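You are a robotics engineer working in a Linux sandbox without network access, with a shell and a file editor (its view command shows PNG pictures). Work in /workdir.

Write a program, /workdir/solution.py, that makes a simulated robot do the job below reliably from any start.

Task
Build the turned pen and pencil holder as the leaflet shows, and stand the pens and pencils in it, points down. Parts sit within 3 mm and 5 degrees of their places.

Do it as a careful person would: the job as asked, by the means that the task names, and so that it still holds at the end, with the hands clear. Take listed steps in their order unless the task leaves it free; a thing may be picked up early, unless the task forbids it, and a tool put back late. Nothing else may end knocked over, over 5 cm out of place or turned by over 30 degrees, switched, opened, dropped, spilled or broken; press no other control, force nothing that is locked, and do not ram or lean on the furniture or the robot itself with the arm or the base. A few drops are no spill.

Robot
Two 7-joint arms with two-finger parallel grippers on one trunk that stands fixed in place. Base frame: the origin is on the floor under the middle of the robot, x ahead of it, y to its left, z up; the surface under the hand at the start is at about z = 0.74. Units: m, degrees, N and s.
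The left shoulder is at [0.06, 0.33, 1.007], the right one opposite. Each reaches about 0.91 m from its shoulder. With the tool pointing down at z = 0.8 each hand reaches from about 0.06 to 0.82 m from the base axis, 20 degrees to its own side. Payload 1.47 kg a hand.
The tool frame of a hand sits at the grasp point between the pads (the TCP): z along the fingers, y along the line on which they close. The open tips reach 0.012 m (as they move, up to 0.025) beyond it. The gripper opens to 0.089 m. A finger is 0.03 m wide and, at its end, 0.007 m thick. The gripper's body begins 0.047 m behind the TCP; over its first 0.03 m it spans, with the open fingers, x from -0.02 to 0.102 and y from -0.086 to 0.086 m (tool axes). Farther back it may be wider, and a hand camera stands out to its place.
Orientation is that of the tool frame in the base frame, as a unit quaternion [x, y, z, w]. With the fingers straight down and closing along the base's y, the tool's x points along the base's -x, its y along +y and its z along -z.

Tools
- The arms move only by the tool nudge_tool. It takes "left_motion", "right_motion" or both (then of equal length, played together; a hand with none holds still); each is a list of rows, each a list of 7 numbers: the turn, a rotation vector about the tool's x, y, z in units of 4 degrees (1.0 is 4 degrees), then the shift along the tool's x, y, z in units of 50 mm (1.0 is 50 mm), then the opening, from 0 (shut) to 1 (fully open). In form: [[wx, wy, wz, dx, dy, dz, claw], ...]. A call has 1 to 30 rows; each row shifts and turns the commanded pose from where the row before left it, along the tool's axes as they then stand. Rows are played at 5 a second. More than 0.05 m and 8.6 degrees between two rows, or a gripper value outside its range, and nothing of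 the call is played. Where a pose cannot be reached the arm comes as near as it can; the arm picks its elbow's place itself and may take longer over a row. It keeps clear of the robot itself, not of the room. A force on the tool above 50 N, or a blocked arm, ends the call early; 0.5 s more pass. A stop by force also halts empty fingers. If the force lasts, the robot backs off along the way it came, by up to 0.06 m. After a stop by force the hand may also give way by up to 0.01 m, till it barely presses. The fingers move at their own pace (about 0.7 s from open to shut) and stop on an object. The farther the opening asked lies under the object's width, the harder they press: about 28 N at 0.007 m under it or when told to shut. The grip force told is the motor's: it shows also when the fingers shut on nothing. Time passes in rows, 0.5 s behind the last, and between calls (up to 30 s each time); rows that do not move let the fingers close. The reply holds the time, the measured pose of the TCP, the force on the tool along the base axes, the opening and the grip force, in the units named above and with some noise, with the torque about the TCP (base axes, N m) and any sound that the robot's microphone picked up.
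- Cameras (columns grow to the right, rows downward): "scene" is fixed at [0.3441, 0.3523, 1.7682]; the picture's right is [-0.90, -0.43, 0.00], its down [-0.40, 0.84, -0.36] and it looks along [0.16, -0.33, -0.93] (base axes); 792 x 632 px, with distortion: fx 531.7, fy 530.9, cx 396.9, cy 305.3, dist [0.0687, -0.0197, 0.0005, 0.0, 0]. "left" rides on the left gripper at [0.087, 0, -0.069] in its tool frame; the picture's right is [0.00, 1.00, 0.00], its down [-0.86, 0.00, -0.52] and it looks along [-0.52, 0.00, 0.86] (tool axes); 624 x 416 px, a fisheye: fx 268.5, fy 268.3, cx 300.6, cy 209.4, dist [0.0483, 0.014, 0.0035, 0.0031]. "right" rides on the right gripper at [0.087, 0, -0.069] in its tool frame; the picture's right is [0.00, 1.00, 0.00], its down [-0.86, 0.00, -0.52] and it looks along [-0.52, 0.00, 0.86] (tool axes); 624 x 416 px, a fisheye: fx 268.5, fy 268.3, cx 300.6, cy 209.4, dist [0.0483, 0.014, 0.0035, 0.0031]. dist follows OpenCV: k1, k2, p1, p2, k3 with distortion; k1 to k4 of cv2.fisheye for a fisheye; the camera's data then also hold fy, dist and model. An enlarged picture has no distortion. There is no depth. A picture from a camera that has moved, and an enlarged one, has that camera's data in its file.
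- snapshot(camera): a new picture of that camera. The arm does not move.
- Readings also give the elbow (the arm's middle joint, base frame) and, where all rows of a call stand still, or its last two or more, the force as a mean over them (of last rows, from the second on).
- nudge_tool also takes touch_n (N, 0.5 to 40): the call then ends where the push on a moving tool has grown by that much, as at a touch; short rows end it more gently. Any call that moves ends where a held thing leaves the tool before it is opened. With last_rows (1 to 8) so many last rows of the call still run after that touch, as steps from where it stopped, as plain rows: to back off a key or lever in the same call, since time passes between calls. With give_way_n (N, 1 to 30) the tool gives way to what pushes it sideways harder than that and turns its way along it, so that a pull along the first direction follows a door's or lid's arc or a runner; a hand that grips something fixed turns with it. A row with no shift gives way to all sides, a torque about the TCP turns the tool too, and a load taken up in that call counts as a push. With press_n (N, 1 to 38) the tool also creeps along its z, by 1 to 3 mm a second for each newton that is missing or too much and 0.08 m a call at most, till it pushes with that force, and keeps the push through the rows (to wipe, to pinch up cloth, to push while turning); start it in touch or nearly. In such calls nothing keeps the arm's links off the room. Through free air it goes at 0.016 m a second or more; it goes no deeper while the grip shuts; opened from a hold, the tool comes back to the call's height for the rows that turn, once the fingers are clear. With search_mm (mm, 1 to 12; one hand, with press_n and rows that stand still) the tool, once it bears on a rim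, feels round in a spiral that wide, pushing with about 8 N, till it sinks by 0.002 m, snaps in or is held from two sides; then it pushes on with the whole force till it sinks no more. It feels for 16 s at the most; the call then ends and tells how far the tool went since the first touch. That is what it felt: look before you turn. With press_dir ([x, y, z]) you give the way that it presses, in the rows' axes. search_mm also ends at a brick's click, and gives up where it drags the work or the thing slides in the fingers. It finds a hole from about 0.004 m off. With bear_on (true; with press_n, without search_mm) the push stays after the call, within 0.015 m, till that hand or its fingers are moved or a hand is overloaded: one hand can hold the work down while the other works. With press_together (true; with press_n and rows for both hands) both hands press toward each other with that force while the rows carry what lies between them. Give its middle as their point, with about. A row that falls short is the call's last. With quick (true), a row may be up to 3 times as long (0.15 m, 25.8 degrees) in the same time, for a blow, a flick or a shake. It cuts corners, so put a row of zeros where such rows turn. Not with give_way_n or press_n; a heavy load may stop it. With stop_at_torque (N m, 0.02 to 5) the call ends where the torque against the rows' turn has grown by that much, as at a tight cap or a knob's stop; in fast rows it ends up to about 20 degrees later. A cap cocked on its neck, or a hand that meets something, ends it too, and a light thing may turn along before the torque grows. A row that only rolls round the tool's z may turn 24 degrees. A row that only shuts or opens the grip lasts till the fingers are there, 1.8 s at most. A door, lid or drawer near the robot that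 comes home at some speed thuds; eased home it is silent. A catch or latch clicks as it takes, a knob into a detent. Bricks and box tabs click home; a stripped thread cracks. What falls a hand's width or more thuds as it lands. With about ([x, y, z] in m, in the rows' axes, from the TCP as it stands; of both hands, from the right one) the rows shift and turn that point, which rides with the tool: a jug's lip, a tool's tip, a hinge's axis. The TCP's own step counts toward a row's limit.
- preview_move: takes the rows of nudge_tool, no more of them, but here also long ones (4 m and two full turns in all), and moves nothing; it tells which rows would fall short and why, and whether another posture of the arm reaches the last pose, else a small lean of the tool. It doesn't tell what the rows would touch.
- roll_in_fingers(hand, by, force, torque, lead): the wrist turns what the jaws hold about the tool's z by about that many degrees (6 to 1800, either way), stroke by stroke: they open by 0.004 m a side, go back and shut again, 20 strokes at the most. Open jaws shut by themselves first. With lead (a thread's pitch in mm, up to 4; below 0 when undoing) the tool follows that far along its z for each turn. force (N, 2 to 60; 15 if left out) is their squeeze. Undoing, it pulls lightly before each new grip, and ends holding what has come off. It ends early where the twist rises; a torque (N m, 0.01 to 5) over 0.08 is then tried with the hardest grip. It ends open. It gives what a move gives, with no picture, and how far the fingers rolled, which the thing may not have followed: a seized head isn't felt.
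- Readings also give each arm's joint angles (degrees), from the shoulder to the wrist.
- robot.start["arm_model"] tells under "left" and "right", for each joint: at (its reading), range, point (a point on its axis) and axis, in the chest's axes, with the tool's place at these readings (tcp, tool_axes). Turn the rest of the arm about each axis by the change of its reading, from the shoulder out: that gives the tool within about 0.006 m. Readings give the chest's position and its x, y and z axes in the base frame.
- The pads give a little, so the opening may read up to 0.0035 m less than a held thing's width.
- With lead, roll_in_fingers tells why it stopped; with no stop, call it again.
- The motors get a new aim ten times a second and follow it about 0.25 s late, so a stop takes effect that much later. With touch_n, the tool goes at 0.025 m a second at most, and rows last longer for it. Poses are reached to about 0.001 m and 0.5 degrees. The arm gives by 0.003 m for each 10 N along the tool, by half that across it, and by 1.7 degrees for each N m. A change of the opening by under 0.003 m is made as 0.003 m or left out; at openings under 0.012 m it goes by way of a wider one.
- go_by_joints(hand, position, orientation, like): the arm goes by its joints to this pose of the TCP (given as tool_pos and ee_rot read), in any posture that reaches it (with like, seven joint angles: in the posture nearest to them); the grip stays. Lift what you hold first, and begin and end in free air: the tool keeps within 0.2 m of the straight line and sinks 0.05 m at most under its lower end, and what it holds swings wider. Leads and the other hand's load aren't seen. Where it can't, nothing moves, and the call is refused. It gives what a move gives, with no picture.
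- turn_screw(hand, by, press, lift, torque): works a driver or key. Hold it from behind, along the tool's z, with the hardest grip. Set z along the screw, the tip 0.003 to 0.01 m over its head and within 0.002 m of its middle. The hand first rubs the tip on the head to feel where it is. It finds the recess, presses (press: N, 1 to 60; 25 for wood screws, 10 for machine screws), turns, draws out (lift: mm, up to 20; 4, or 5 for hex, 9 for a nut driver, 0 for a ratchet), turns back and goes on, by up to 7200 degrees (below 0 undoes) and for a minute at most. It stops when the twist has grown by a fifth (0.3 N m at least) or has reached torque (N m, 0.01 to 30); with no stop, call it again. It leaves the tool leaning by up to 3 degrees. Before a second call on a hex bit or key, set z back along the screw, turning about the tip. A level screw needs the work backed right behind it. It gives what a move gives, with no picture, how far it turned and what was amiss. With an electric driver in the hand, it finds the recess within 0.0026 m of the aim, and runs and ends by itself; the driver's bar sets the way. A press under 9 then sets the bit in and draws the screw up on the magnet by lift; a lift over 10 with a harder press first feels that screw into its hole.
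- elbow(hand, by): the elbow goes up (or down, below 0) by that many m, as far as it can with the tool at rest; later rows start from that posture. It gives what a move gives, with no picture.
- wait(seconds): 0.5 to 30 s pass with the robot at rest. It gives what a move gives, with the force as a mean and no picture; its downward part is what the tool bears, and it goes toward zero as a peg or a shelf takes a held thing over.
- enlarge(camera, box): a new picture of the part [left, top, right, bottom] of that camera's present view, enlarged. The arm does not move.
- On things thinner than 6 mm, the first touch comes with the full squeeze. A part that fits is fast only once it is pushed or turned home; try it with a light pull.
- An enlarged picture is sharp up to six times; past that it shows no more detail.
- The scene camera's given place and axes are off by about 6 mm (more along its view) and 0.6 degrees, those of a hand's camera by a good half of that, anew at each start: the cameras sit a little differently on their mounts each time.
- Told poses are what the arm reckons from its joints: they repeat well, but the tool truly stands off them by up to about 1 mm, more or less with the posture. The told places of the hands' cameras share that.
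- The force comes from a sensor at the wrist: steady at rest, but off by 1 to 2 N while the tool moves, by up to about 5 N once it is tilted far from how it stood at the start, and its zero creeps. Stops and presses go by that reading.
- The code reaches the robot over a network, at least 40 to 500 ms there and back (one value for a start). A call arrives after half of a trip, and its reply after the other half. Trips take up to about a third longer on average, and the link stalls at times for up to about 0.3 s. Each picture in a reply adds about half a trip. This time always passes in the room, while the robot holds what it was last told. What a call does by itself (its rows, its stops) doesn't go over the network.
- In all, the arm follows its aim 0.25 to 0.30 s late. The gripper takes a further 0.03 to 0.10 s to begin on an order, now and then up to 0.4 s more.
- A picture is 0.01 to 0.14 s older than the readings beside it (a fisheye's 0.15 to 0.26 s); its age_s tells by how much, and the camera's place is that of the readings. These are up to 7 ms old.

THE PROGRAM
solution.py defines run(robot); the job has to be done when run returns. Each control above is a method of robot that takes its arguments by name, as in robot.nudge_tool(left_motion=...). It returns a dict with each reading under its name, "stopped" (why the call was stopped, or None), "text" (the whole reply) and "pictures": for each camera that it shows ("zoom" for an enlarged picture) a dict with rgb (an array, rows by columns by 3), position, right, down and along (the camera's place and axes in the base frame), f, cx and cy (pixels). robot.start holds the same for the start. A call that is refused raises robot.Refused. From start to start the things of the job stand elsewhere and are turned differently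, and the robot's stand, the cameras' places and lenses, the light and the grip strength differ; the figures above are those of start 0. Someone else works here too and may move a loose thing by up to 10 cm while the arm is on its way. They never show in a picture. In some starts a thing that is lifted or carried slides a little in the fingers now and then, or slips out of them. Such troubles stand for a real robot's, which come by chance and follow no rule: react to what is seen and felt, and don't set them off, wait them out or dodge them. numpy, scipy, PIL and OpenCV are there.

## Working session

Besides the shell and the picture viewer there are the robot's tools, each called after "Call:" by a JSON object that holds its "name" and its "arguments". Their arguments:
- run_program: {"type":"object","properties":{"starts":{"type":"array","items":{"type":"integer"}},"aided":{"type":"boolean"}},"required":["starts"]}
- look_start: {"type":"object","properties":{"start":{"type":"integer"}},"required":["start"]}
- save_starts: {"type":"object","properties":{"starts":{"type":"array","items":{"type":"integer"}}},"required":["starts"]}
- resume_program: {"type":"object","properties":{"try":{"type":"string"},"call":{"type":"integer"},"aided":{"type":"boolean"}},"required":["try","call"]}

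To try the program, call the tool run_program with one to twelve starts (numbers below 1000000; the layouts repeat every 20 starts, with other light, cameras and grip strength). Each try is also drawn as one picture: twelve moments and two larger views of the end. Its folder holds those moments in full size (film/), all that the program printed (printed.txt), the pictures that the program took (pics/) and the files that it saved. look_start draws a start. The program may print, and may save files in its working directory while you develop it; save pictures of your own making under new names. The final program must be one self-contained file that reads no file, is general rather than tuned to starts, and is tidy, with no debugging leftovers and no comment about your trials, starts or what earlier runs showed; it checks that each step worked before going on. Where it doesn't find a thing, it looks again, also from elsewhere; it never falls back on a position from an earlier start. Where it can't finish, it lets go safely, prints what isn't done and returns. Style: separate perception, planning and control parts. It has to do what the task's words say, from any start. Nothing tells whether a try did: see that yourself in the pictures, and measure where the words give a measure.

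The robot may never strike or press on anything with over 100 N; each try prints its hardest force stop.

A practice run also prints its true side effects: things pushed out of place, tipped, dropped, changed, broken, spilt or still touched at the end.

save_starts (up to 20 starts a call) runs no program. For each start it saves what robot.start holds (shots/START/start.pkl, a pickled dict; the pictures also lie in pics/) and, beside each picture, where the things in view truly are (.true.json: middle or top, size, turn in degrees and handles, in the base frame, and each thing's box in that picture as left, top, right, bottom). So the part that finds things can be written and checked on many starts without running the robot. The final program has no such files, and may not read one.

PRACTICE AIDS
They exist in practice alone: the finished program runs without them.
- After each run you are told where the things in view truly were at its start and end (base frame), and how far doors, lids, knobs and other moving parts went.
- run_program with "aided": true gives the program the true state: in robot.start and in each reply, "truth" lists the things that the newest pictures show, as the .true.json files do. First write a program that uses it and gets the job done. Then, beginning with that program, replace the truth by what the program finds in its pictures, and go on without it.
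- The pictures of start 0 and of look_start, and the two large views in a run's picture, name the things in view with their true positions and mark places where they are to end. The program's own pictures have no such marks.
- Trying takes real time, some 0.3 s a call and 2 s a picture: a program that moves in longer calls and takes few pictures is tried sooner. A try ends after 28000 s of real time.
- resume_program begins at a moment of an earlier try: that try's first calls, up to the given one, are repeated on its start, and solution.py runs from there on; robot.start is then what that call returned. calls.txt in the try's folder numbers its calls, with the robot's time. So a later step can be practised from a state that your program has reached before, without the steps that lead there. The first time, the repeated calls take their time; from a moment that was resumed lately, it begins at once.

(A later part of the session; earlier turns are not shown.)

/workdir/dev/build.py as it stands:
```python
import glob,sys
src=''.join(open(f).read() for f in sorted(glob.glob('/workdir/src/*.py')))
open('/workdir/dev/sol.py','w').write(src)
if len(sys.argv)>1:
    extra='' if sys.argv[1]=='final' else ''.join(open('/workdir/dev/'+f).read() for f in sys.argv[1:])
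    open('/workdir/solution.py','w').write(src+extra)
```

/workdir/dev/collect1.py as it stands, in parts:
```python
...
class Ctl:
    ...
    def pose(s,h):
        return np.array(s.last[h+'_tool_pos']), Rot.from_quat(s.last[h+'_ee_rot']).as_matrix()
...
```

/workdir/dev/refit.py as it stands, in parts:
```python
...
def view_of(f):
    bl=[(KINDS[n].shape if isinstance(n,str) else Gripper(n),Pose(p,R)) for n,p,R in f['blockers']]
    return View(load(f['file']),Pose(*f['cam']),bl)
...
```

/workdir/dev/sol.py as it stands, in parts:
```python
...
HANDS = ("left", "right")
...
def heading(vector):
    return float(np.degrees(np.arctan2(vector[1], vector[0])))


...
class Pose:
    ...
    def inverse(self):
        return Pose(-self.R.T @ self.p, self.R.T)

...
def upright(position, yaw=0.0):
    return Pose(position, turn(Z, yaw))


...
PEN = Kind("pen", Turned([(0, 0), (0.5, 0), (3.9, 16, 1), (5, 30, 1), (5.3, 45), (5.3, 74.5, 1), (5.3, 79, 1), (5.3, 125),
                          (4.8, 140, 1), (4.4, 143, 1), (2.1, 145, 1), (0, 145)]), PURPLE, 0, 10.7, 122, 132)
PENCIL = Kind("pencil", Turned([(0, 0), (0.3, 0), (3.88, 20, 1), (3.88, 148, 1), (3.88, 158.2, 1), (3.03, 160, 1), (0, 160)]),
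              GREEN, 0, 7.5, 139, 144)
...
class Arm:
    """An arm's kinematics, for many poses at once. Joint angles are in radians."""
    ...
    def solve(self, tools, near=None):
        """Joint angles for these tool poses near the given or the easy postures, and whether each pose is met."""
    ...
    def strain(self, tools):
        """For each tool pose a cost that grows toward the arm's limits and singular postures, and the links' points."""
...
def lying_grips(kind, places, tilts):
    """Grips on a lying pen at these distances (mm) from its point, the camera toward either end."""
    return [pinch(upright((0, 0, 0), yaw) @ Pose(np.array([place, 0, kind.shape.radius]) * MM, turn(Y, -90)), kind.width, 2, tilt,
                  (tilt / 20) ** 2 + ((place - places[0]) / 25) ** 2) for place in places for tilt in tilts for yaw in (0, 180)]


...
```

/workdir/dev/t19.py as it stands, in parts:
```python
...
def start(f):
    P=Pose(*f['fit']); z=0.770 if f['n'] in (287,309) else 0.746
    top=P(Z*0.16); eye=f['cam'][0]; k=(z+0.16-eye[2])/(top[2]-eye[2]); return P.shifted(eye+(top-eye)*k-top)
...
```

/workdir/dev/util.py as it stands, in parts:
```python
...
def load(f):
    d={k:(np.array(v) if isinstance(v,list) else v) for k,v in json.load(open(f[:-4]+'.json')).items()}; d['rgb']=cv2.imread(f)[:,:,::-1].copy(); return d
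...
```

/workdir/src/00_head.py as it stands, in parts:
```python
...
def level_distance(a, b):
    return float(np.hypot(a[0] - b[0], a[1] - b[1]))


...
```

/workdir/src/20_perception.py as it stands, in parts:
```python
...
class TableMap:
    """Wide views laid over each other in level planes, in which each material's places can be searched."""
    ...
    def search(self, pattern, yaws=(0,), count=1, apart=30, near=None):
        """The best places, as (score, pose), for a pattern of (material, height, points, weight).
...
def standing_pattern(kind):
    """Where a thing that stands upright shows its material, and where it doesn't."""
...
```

```bash
cd /workdir && ls runs/015_start2 | head -20; sed -n 455,470p runs/015_start2/calls.txt | cut -c1-300; sed -n 525,535p runs/015_start2/calls.txt | cut -c1-300;  sed -n 588,594p runs/015_start2/calls.txt | cut -c1-300
```

```text
calls.txt
film
film.png
fit_027_desk_base.jpg
fit_028_cup_foot.jpg
fit_029_cup_foot.jpg
fit_030_walnut_band.jpg
fit_031_tall_maple_ring.jpg
fit_031_walnut_band.jpg
fit_032_red_band.jpg
fit_033_drilled_top.jpg
fit_033_grooved_cup_rim.jpg
fit_034_paper_clip_dish.jpg
fit_044_cup_foot.jpg
fit_047_cup_foot.jpg
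fit_050_cup_foot.jpg
fit_060_cup_foot.jpg
fit_061_desk_base.jpg
fit_063_cup_foot.jpg
fit_073_cup_foot.jpg
455 589.4 s go_by_joints
456 590.4 s go_by_joints
457 591.6 s go_by_joints
458 592.6 s go_by_joints
459 593.5 s go_by_joints
460 594.6 s wait
461 597.7 s nudge_tool
462 599.8 s go_by_joints
463 601.2 s go_by_joints
464 602.6 s go_by_joints
465 603.9 s go_by_joints
466 609.4 s nudge_tool
467 610.8 s nudge_tool
468 612.8 s nudge_tool
469 613.6 s go_by_joints
470 615.0 s go_by_joints
525 686.2 s go_by_joints
526 687.2 s wait
527 687.3 s enlarge
528 689.2 s nudge_tool
529 690.0 s nudge_tool
530 695.4 s nudge_tool
531 696.8 s nudge_tool
532 698.8 s nudge_tool
533 701.3 s nudge_tool
534 702.6 s go_by_joints
535 704.7 s go_by_joints
588 774.7 s go_by_joints
589 775.7 s go_by_joints
590 776.7 s go_by_joints
591 777.7 s go_by_joints
592 778.7 s go_by_joints
593 779.5 s go_by_joints
594 780.6 s wait
```

```bash
cd /workdir && cat dev/t24.py dev/util.py dev/t18.py; cat > dev/t25.py <<'E'
import sys; sys.path.insert(0,'/workdir/dev')
from sol import *
import pickle, json, glob
st=pickle.load(open('/workdir/shots/0/start.pkl','rb'))
for L in range(20):
    T=json.load(open(glob.glob(f'/workdir/shots/{L}/pics/*scene*.true.json')[0]))
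    T=T if isinstance(T,list) else T.get('things',T)
    print(L,[(t['name'][:6],np.round(t['centre'][:2],2).tolist(),t.get('yaw')) for t in T if t['name'] in('desk base','drying block')])
for hand in HANDS:
    arm=Arm(st,hand); s=1 if hand=='left' else -1
    for g in lying_grips(PEN,(50,),(-20,0,20,40)):
      for hd in (70,90):
        spot=np.array([0.46,0,0.92])
        tool=upright(spot)@g.pose.inverse(); tool=upright(spot,-s*hd-heading(tool.R[:,2]))@g.pose.inverse()
        a,met=arm.solve([tool]); print(hand,hd,'z',np.round(tool.R[:,2],2),'camz %.2f'%tool.R[2,0],met,np.round(np.degrees(a[0])),np.round(arm.strain([tool])[0],1))
E
python3 dev/build.py; python3 dev/t25.py
```

```text
from t18 import *
rng=np.random.default_rng(int(sys.argv[1]))
for k in map(int,sys.argv[2:]):
    s=pickle.load(open(f'shots/{k}/start.pkl','rb')); out=[]; t0=time.time()
    for trial in range(6):
        w=world_of(k); P=Planner(s,w)
        for kind in STEPS[:7]:
            th=w.one(kind); th.pose,th.placed=w.seats(kind)[0],True
        n=[2,5,5,5,4,0][trial]
        for kind in STEPS[7:7+n]:
            th=min(w.all(kind,False),key=lambda t:t.pose.p[0]); S=w.seats(kind); th.pose,th.placed=S[rng.integers(len(S))],True
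        kind=STEPS[7+n]; th=min(w.all(kind,False),key=lambda t:t.pose.p[0]); o=th.pose.p.copy()
        for _ in range(200):
            mid=o+(w.one(TOP).pose.p-o)*rng.random()+rng.normal(size=3)*.06; mid[2]=TABLE+kind.shape.radius*MM
            th.pose=tipped(kind.shape,mid,rng.uniform(0,360),90); pts=th.pose(kind.shape.spheres()[:,:3]*MM)
            if np.linalg.norm(pts[:,None,:2]-w.spheres(th)[:,:2],axis=2).min()>.008: break
        o=''
        for _ in range(3):
            r=P.plan(th); o+=show(r)
            if r is None: break
            st=P.settings(r.hand,th,[r.grip],r.targets)[0]; th.pose=st.tool@r.grip.pose
            if r.purpose==HAND_OVER: o+='(%.1f,%.0f)>'%(r.station.cost,st.tool.lean)+show(P.take_over(th,r.hand,st.tool)); break
            o+='>'
        out.append(o)
    print(k,*out,'%.0fs'%(time.time()-t0),flush=True)
import json,cv2,glob,pickle,numpy as np,sys
sys.path.insert(0,'/workdir/dev')
np.set_printoptions(precision=4,suppress=True,linewidth=160)
def load(f):
    d={k:(np.array(v) if isinstance(v,list) else v) for k,v in json.load(open(f[:-4]+'.json')).items()}; d['rgb']=cv2.imread(f)[:,:,::-1].copy(); return d
def save(f,im): cv2.imwrite(f,np.ascontiguousarray(im[:,:,::-1]) if im.ndim==3 else im)
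def mosaic(ims,cols):
    h=max(i.shape[0] for i in ims); w=max(i.shape[1] for i in ims); rows=-(-len(ims)//cols)
    o=np.zeros((rows*h,cols*w,3),np.uint8)
    for k,i in enumerate(ims):
        if i.ndim==2: i=np.dstack([i]*3)
        o[k//cols*h:k//cols*h+i.shape[0],k%cols*w:k%cols*w+i.shape[1]]=i
    return o
def loadlog(d):
    L=pickle.load(open(d+'/log.pkl','rb'))
    log=L['log'] if isinstance(L,dict) else L
    for l in log:
        p=l['pic']
        if p['rgb'].ndim<3: p['rgb']=cv2.imdecode(p['rgb'],1)
    return L
RUNS=sorted(glob.glob('/workdir/runs/00[78]_*/log.pkl')); RUNS=[r[:-8] for r in RUNS]
from util import *
from sol import *
import time
K={'desk base':BASE,'turned pen':PEN,'green pencil':PENCIL,**{k.name:k for k in STEPS}}
def world_of(k):
    T={}
    for f in glob.glob(f'shots/{k}/pics/*true.json'):
        for t in json.load(open(f))['things']: T[t['name'],tuple(t['centre'])]=t
    w=World()
    for t in T.values():
        if t['name'] in K: w.things.append(Thing(K[t['name']],upright([*t['centre'][:2],t['foot_top_z'][0]],t['yaw']),t['name']=='desk base'))
    row=np.array(sorted([t.pose.p.tolist() for t in w.things if t.kind.slender])); w.things.append(Thing(RACK,upright([*row.mean(0)[:2],TABLE],heading(row[-1]-row[0]))))
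    LF={0:(.801,.004),1:(.802,.065),2:(.857,.016),3:(.845,.031),4:(.801,-.031),5:(.855,-.045),6:(.797,.121),8:(.796,-.083),10:(.796,-.056),13:(.849,.145),14:(.85,.22),18:(.797,.021),19:(.824,.119)}
    if k in LF: w.things.append(Thing(LEAFLET,upright([*LF[k],TABLE])))
    return w
def show(r): return 'None' if r is None else '%s%s%.0f/%.1f'%('' if r.purpose==SEAT else r.purpose[:4].upper(),r.hand[0],180-r.station.tool.lean,r.cost)
if __name__=='__main__':
  for k in map(int,sys.argv[1:]):
    s=pickle.load(open(f'shots/{k}/start.pkl','rb')); w=world_of(k); P=Planner(s,w); out=[]; t0=time.time()
    for kind in STEPS:
        th=min(w.all(kind,False),key=lambda t:t.pose.p[0])
        for _ in range(8):
            r=P.plan(th) or P.make_way(th); out.append('%s:'%(r.thing if r else th).kind.name[:4]+show(r))
            if r is None: break
            st=P.settings(r.hand,r.thing,[r.grip],r.targets)[0]; r.thing.pose=st.tool@r.grip.pose
            if r.purpose==HAND_OVER:
                r=P.take_over(th,r.hand,st.tool); out[-1]+='>'+show(r); th.pose=P.settings(r.hand,th,[r.grip],r.targets)[0].tool@r.grip.pose
            if r.purpose==SEAT:
                seat=w.nearest_seat(kind,th.pose)
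                if kind.slender: out[-1]+='+%.0f'%((th.pose.p[2]-seat.p[2])/MM)
                th.pose,th.placed=seat,True; break
    print(k,*out,'%.0fs'%(time.time()-t0),flush=True)
0 [('desk b', [0.59, -0.0], -93.0)]
1 [('desk b', [0.58, 0.05], -88.0), ('drying', [0.65, -0.2], -61.0)]
2 [('desk b', [0.55, 0.02], -178.0)]
3 [('desk b', [0.65, -0.03], -87.0), ('drying', [0.68, -0.29], -82.0)]
4 [('desk b', [0.65, -0.14], -11.0)]
5 [('desk b', [0.5, -0.09], -172.0)]
6 [('desk b', [0.66, 0.15], -7.0), ('drying', [0.58, -0.18], -92.0)]
7 [('desk b', [0.57, 0.1], -90.0)]
8 [('desk b', [0.6, -0.14], -85.0), ('drying', [0.71, -0.38], -69.0)]
9 [('desk b', [0.49, 0.04], 169.0), ('drying', [0.68, -0.16], -91.0)]
10 [('desk b', [0.56, -0.06], -89.0), ('drying', [0.62, -0.34], -93.0)]
11 [('desk b', [0.53, 0.09], 176.0)]
12 [('desk b', [0.49, 0.0], -8.0), ('drying', [0.63, -0.26], -86.0)]
13 [('desk b', [0.58, 0.07], -51.0)]
14 [('desk b', [0.62, 0.15], -90.0), ('drying', [0.66, -0.14], -70.0)]
15 [('desk b', [0.61, -0.02], -87.0), ('drying', [0.62, -0.28], -81.0)]
16 [('desk b', [0.6, 0.11], -10.0), ('drying', [0.56, -0.19], -98.0)]
17 [('desk b', [0.42, -0.1], 166.0), ('drying', [0.64, -0.23], -92.0)]
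18 [('desk b', [0.46, -0.06], -68.0), ('drying', [0.62, -0.24], -83.0)]
19 [('desk b', [0.52, 0.14], -37.0)]
left 70 z [ 0.32 -0.88  0.34] camz -0.94 [ True] [  6.  19.   7. 148. 125. 100.  10.] [1.2]
left 90 z [ 0.   -0.94  0.34] camz -0.94 [ True] [ -1.  28.   9. 132. 102. 103.  21.] [0.]
left 70 z [ 0.32 -0.88 -0.34] camz 0.94 [ True] [  25.   -9.   -1.  146.  110.   45. -137.] [0.8]
left 90 z [ 0.   -0.94 -0.34] camz 0.94 [ True] [  14.    2.    1.  134.   86.   66. -133.] [0.]
left 70 z [ 0.34 -0.94 -0.  ] camz -1.00 [ True] [ 17.   1.   1. 150. 124.  73.  24.] [1.5]
left 90 z [ 0. -1. -0.] camz -1.00 [ True] [  6.  13.   4. 135.  98.  84.  32.] [0.]
left 70 z [ 0.34 -0.94 -0.  ] camz 1.00 [ True] [  17.    1.    1.  150.  124.   72. -156.] [1.8]
left 90 z [ 0. -1. -0.] camz 1.00 [ True] [   6.   13.    4.  135.   98.   84. -148.] [0.]
left 70 z [ 0.32 -0.88 -0.34] camz -0.94 [ True] [ 25.  -9.  -1. 146. 110.  45.  43.] [0.8]
left 90 z [ 0.   -0.94 -0.34] camz -0.94 [ True] [ 14.   2.   1. 134.  86.  66.  47.] [0.]
left 70 z [ 0.32 -0.88  0.34] camz 0.94 [ True] [   6.   19.    7.  148.  125.  100. -170.] [5.]
left 90 z [-0.   -0.94  0.34] camz 0.94 [ True] [  -1.   28.    9.  132.  102.  103. -159.] [0.8]
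left 70 z [ 0.26 -0.72 -0.64] camz -0.77 [ True] [ 36. -12.  -3. 141.  76.  28.  79.] [0.3]
left 90 z [ 0.   -0.77 -0.64] camz -0.77 [ True] [ 22.  -3.  -1. 131.  65.  52.  70.] [0.]
left 70 z [ 0.26 -0.72  0.64] camz 0.77 [False] [   9.   39.    5.  138.  124.  126. -175.] [inf]
left 90 z [-0.   -0.77  0.64] camz 0.77 [ True] [  -6.   46.   16.  123.  101.  117. -168.] [3.3]
right 70 z [0.32 0.88 0.34] camz -0.94 [ True] [ 10.  18.   4. 148. 126. 101.  11.] [1.2]
right 90 z [-0.    0.94  0.34] camz -0.94 [ True] [  1.  28.   7. 132. 102. 103.  21.] [0.]
right 70 z [ 0.32  0.88 -0.34] camz 0.94 [ True] [  27.   -9.   -2.  146.  110.   45. -137.] [0.8]
right 90 z [-0.    0.94 -0.34] camz 0.94 [ True] [  15.    2.   -0.  134.   86.   66. -133.] [0.]
right 70 z [ 0.34  0.94 -0.  ] camz -1.00 [ True] [ 19.   1.  -2. 150. 124.  73.  24.] [1.5]
right 90 z [-0.  1. -0.] camz -1.00 [ True] [  7.  13.   2. 135.  98.  84.  32.] [0.]
right 70 z [ 0.34  0.94 -0.  ] camz 1.00 [ True] [  19.    1.   -2.  150.  124.   73. -156.] [1.9]
right 90 z [-0.  1. -0.] camz 1.00 [ True] [   7.   13.    2.  135.   98.   84. -148.] [0.]
right 70 z [ 0.32  0.88 -0.34] camz -0.94 [ True] [ 27.  -9.  -2. 146. 110.  45.  43.] [0.8]
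right 90 z [-0.    0.94 -0.34] camz -0.94 [ True] [ 15.   2.  -0. 134.  86.  66.  47.] [0.]
right 70 z [0.32 0.88 0.34] camz 0.94 [ True] [  10.   18.    4.  148.  126.  101. -169.] [4.8]
right 90 z [0.   0.94 0.34] camz 0.94 [ True] [   1.   28.    7.  132.  102.  103. -159.] [0.8]
right 70 z [ 0.26  0.72 -0.64] camz -0.77 [ True] [ 37. -12.  -5. 141.  76.  28.  79.] [0.3]
right 90 z [-0.    0.77 -0.64] camz -0.77 [ True] [ 23.  -3.  -1. 131.  65.  52.  70.] [0.]
right 70 z [0.26 0.72 0.64] camz 0.77 [False] [  13.   39.    2.  138.  125.  127. -175.] [inf]
right 90 z [0.   0.77 0.64] camz 0.77 [ True] [  -2.   45.   13.  124.  103.  119. -168.] [3.2]
```

```bash
cd /workdir && cat dev/refit.py dev/mos.py; ls runs; ls runs/015_start0/pics | head -8; python3 - <<'E'
import pickle
T=pickle.load(open('/workdir/runs/015_start0/tables.pkl','rb'))
print(len(T),T[0].keys(),T[0]['views'][0]); print(T[-1]['truth'][0]); print([t['name'] for t in T[0]['truth']])
E
```

```text
import sys,glob; sys.path.insert(0,'/workdir/dev')
from util import *
from sol import *
KINDS={k.name:k for k in (BASE,*STEPS,RACK,LEAFLET)}
def records(run):
    d=glob.glob('/workdir/runs/%s*'%run)[0]; out=[]
    calls=[int(l.split()[0]) for l in open(d+'/calls.txt') if l.split()[-1] in('enlarge','snapshot')]
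    files=[x for x in sorted(glob.glob(d+'/pics/*.png'),key=lambda x:int(x.split('/')[-1].split('_')[0])) if '/000_' not in x]
    assert len(calls)==len(files),(len(calls),len(files))
    M=dict(zip(calls,files))
    for f in pickle.load(open(d+'/fits.pkl','rb')):
        f['file']=M[f['n']]; out.append(f)
    return out
def view_of(f):
    bl=[(KINDS[n].shape if isinstance(n,str) else Gripper(n),Pose(p,R)) for n,p,R in f['blockers']]
    return View(load(f['file']),Pose(*f['cam']),bl)
def overlay(v,shape,pose,k=1):
    im=np.clip(255*(v.rgb/255)**0.75,0,255).astype(np.uint8); im=cv2.resize(im,None,fx=k,fy=k,interpolation=cv2.INTER_CUBIC)
    for u in v.project(shape.edges(pose,v.pose.p,v.blockers)[0]):
        if np.abs(u).max()<3000: cv2.circle(im,(int(round((u[0]+.5)*k-.5)),int(round((u[1]+.5)*k-.5))),1,(0,255,255),-1)
    return im
import sys,glob; sys.path.insert(0,'/workdir/dev')
from util import *
d=glob.glob('/workdir/runs/%s*'%sys.argv[1])[0]; S=int(sys.argv[2]); cols=int(sys.argv[3]); ims=[]
for n in sys.argv[4:]:
    for f in sorted(glob.glob(d+'/fit_%03d_*.jpg'%int(n)))[:2]:
        im=cv2.imread(f); k=S/max(im.shape[:2]); ims.append(cv2.resize(im,None,fx=k,fy=k,interpolation=cv2.INTER_AREA))
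cv2.imwrite('/workdir/dev/a.png',mosaic(ims,cols))
002_start0
003_start0
004_start0
005_start0
006_start0
007_start20
008_start21
008_start22
008_start23
008_start24
008_start25
008_start26
008_start28
008_start30
008_start33
008_start34
008_start38
008_start39
009_start0
010_start0
011_start0
012_start0
013_start1
013_start2
013_start3
013_start4
013_start5
013_start6
013_start7
013_start8
014_start0
015_start0
015_start2
000_left.json
000_left.png
000_right.json
000_right.png
000_scene.json
000_scene.png
007_zoom.json
007_zoom.png
8 dict_keys(['n', 'views', 'truth', 'things']) {'n': 17, 'cam': (array([0.45944833, 0.47087326, 1.19841391]), array([[-1.43595095e-04, -9.99835184e-01, -1.81544420e-02],
       [-9.99999857e-01,  1.34232171e-04,  5.16954854e-04],
       [-5.14432742e-04,  1.81545137e-02, -9.99835061e-01]])), 'blockers': [(88.7, array([0.4202, 0.4704, 1.0998]), array([[ 8.64900810e-01, -2.96974003e-03,  5.01934028e-01],
       [-8.91321704e-04, -9.99990008e-01, -4.38066631e-03],
       [ 5.01942022e-01,  3.34145715e-03, -8.64894815e-01]]))]}
{'name': 'desk base', 'centre': [0.594, -0.001, 0.75], 'size': [0.19, 0.11, 0.02], 'yaw': -93.0, 'tilt': 0, 'foot_top_z': [0.74, 0.76]}
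['desk base', 'cup foot', 'walnut band', 'tall maple ring', 'red band', 'grooved cup rim', 'drilled top', 'paper clip dish', 'turned pen', 'green pencil', 'turned pen', 'green pencil', 'turned pen', 'green pencil', 'drying block', 'star knob']
```

```bash
cd /workdir && cat >> dev/refit.py <<'E'
def files_of(d):
    calls=[int(l.split()[0]) for l in open(d+'/calls.txt') if l.split()[-1] in('enlarge','snapshot')]
    files=[x for x in sorted(glob.glob(d+'/pics/*.png'),key=lambda x:int(x.split('/')[-1].split('_')[0])) if '/000_' not in x]
    assert len(calls)==len(files),(len(calls),len(files))
    return files,calls
def tables(run):
    d=glob.glob('/workdir/runs/%s'%run)[0]; files,calls=files_of(d); M=dict(zip(calls,files)); out=[]
    for t in pickle.load(open(d+'/tables.pkl','rb')):
        for v in t['views']: v['file']=M[v['n']]
        out.append(t)
    return out
TN={'pen':'turned pen','pencil':'green pencil','rack':'drying block'}
def true_of(t,kind): return [x for x in t['truth'] if x['name']==TN.get(kind.name,kind.name)]
E
cat > dev/t26.py <<'E'
from refit import *
for run in ('015_start0','015_start2'):
  for t in tables(run):
    tm=TableMap([view_of(v) for v in t['views']]); o=[]
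    for kind in (PEN,PENCIL):
        for s,p in tm.search(standing_pattern(kind),count=4,apart=25):
            x=min(true_of(t,kind),key=lambda x:level_distance(x['centre'],p.p)); d=level_distance(x['centre'],p.p)
            o.append('%.2f%s'%(s,'T' if d<.012 and x['tilt']<10 and x['centre'][2]<.835 else 'h' if d<.03 and x['tilt']<10 else '-'))
        o.append('|')
    print(run,t['n'],*o)
E
python3 dev/t26.py
```

```text
015_start0 26 0.85T 0.75T 0.72T 0.38h | 0.85T 0.83T 0.82T 0.44h |
015_start0 304 0.86T 0.75T 0.36- 0.32- | 0.83T 0.79T 0.76T 0.44h |
015_start0 522 0.34h 0.31h 0.24- 0.24h | 0.87T 0.85T 0.52h 0.46h |
015_start0 639 0.34h 0.31h 0.26h 0.26h | 0.37- 0.36h 0.34- 0.33- |
015_start0 709 0.33h 0.32h 0.28h 0.24- | 0.36- 0.36h 0.35- 0.32- |
015_start0 779 0.36h 0.32h 0.26h 0.24- | 0.35- 0.35- 0.35h 0.34- |
015_start0 797 0.32h 0.32h 0.31h 0.24- | 0.38h 0.33- 0.33- 0.32- |
015_start0 864 0.33h 0.33h 0.29h 0.24- | 0.36- 0.36h 0.35- 0.33- |Traceback (most recent call last):
  File "/workdir/dev/t26.py", line 3, in <module>
    for t in tables(run):
             ~~~~~~^^^^^
  File "/workdir/dev/refit.py", line 30, in tables
    for v in t['views']: v['file']=M[v['n']]
                                   ~^^^^^^^^
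KeyError: 482
```

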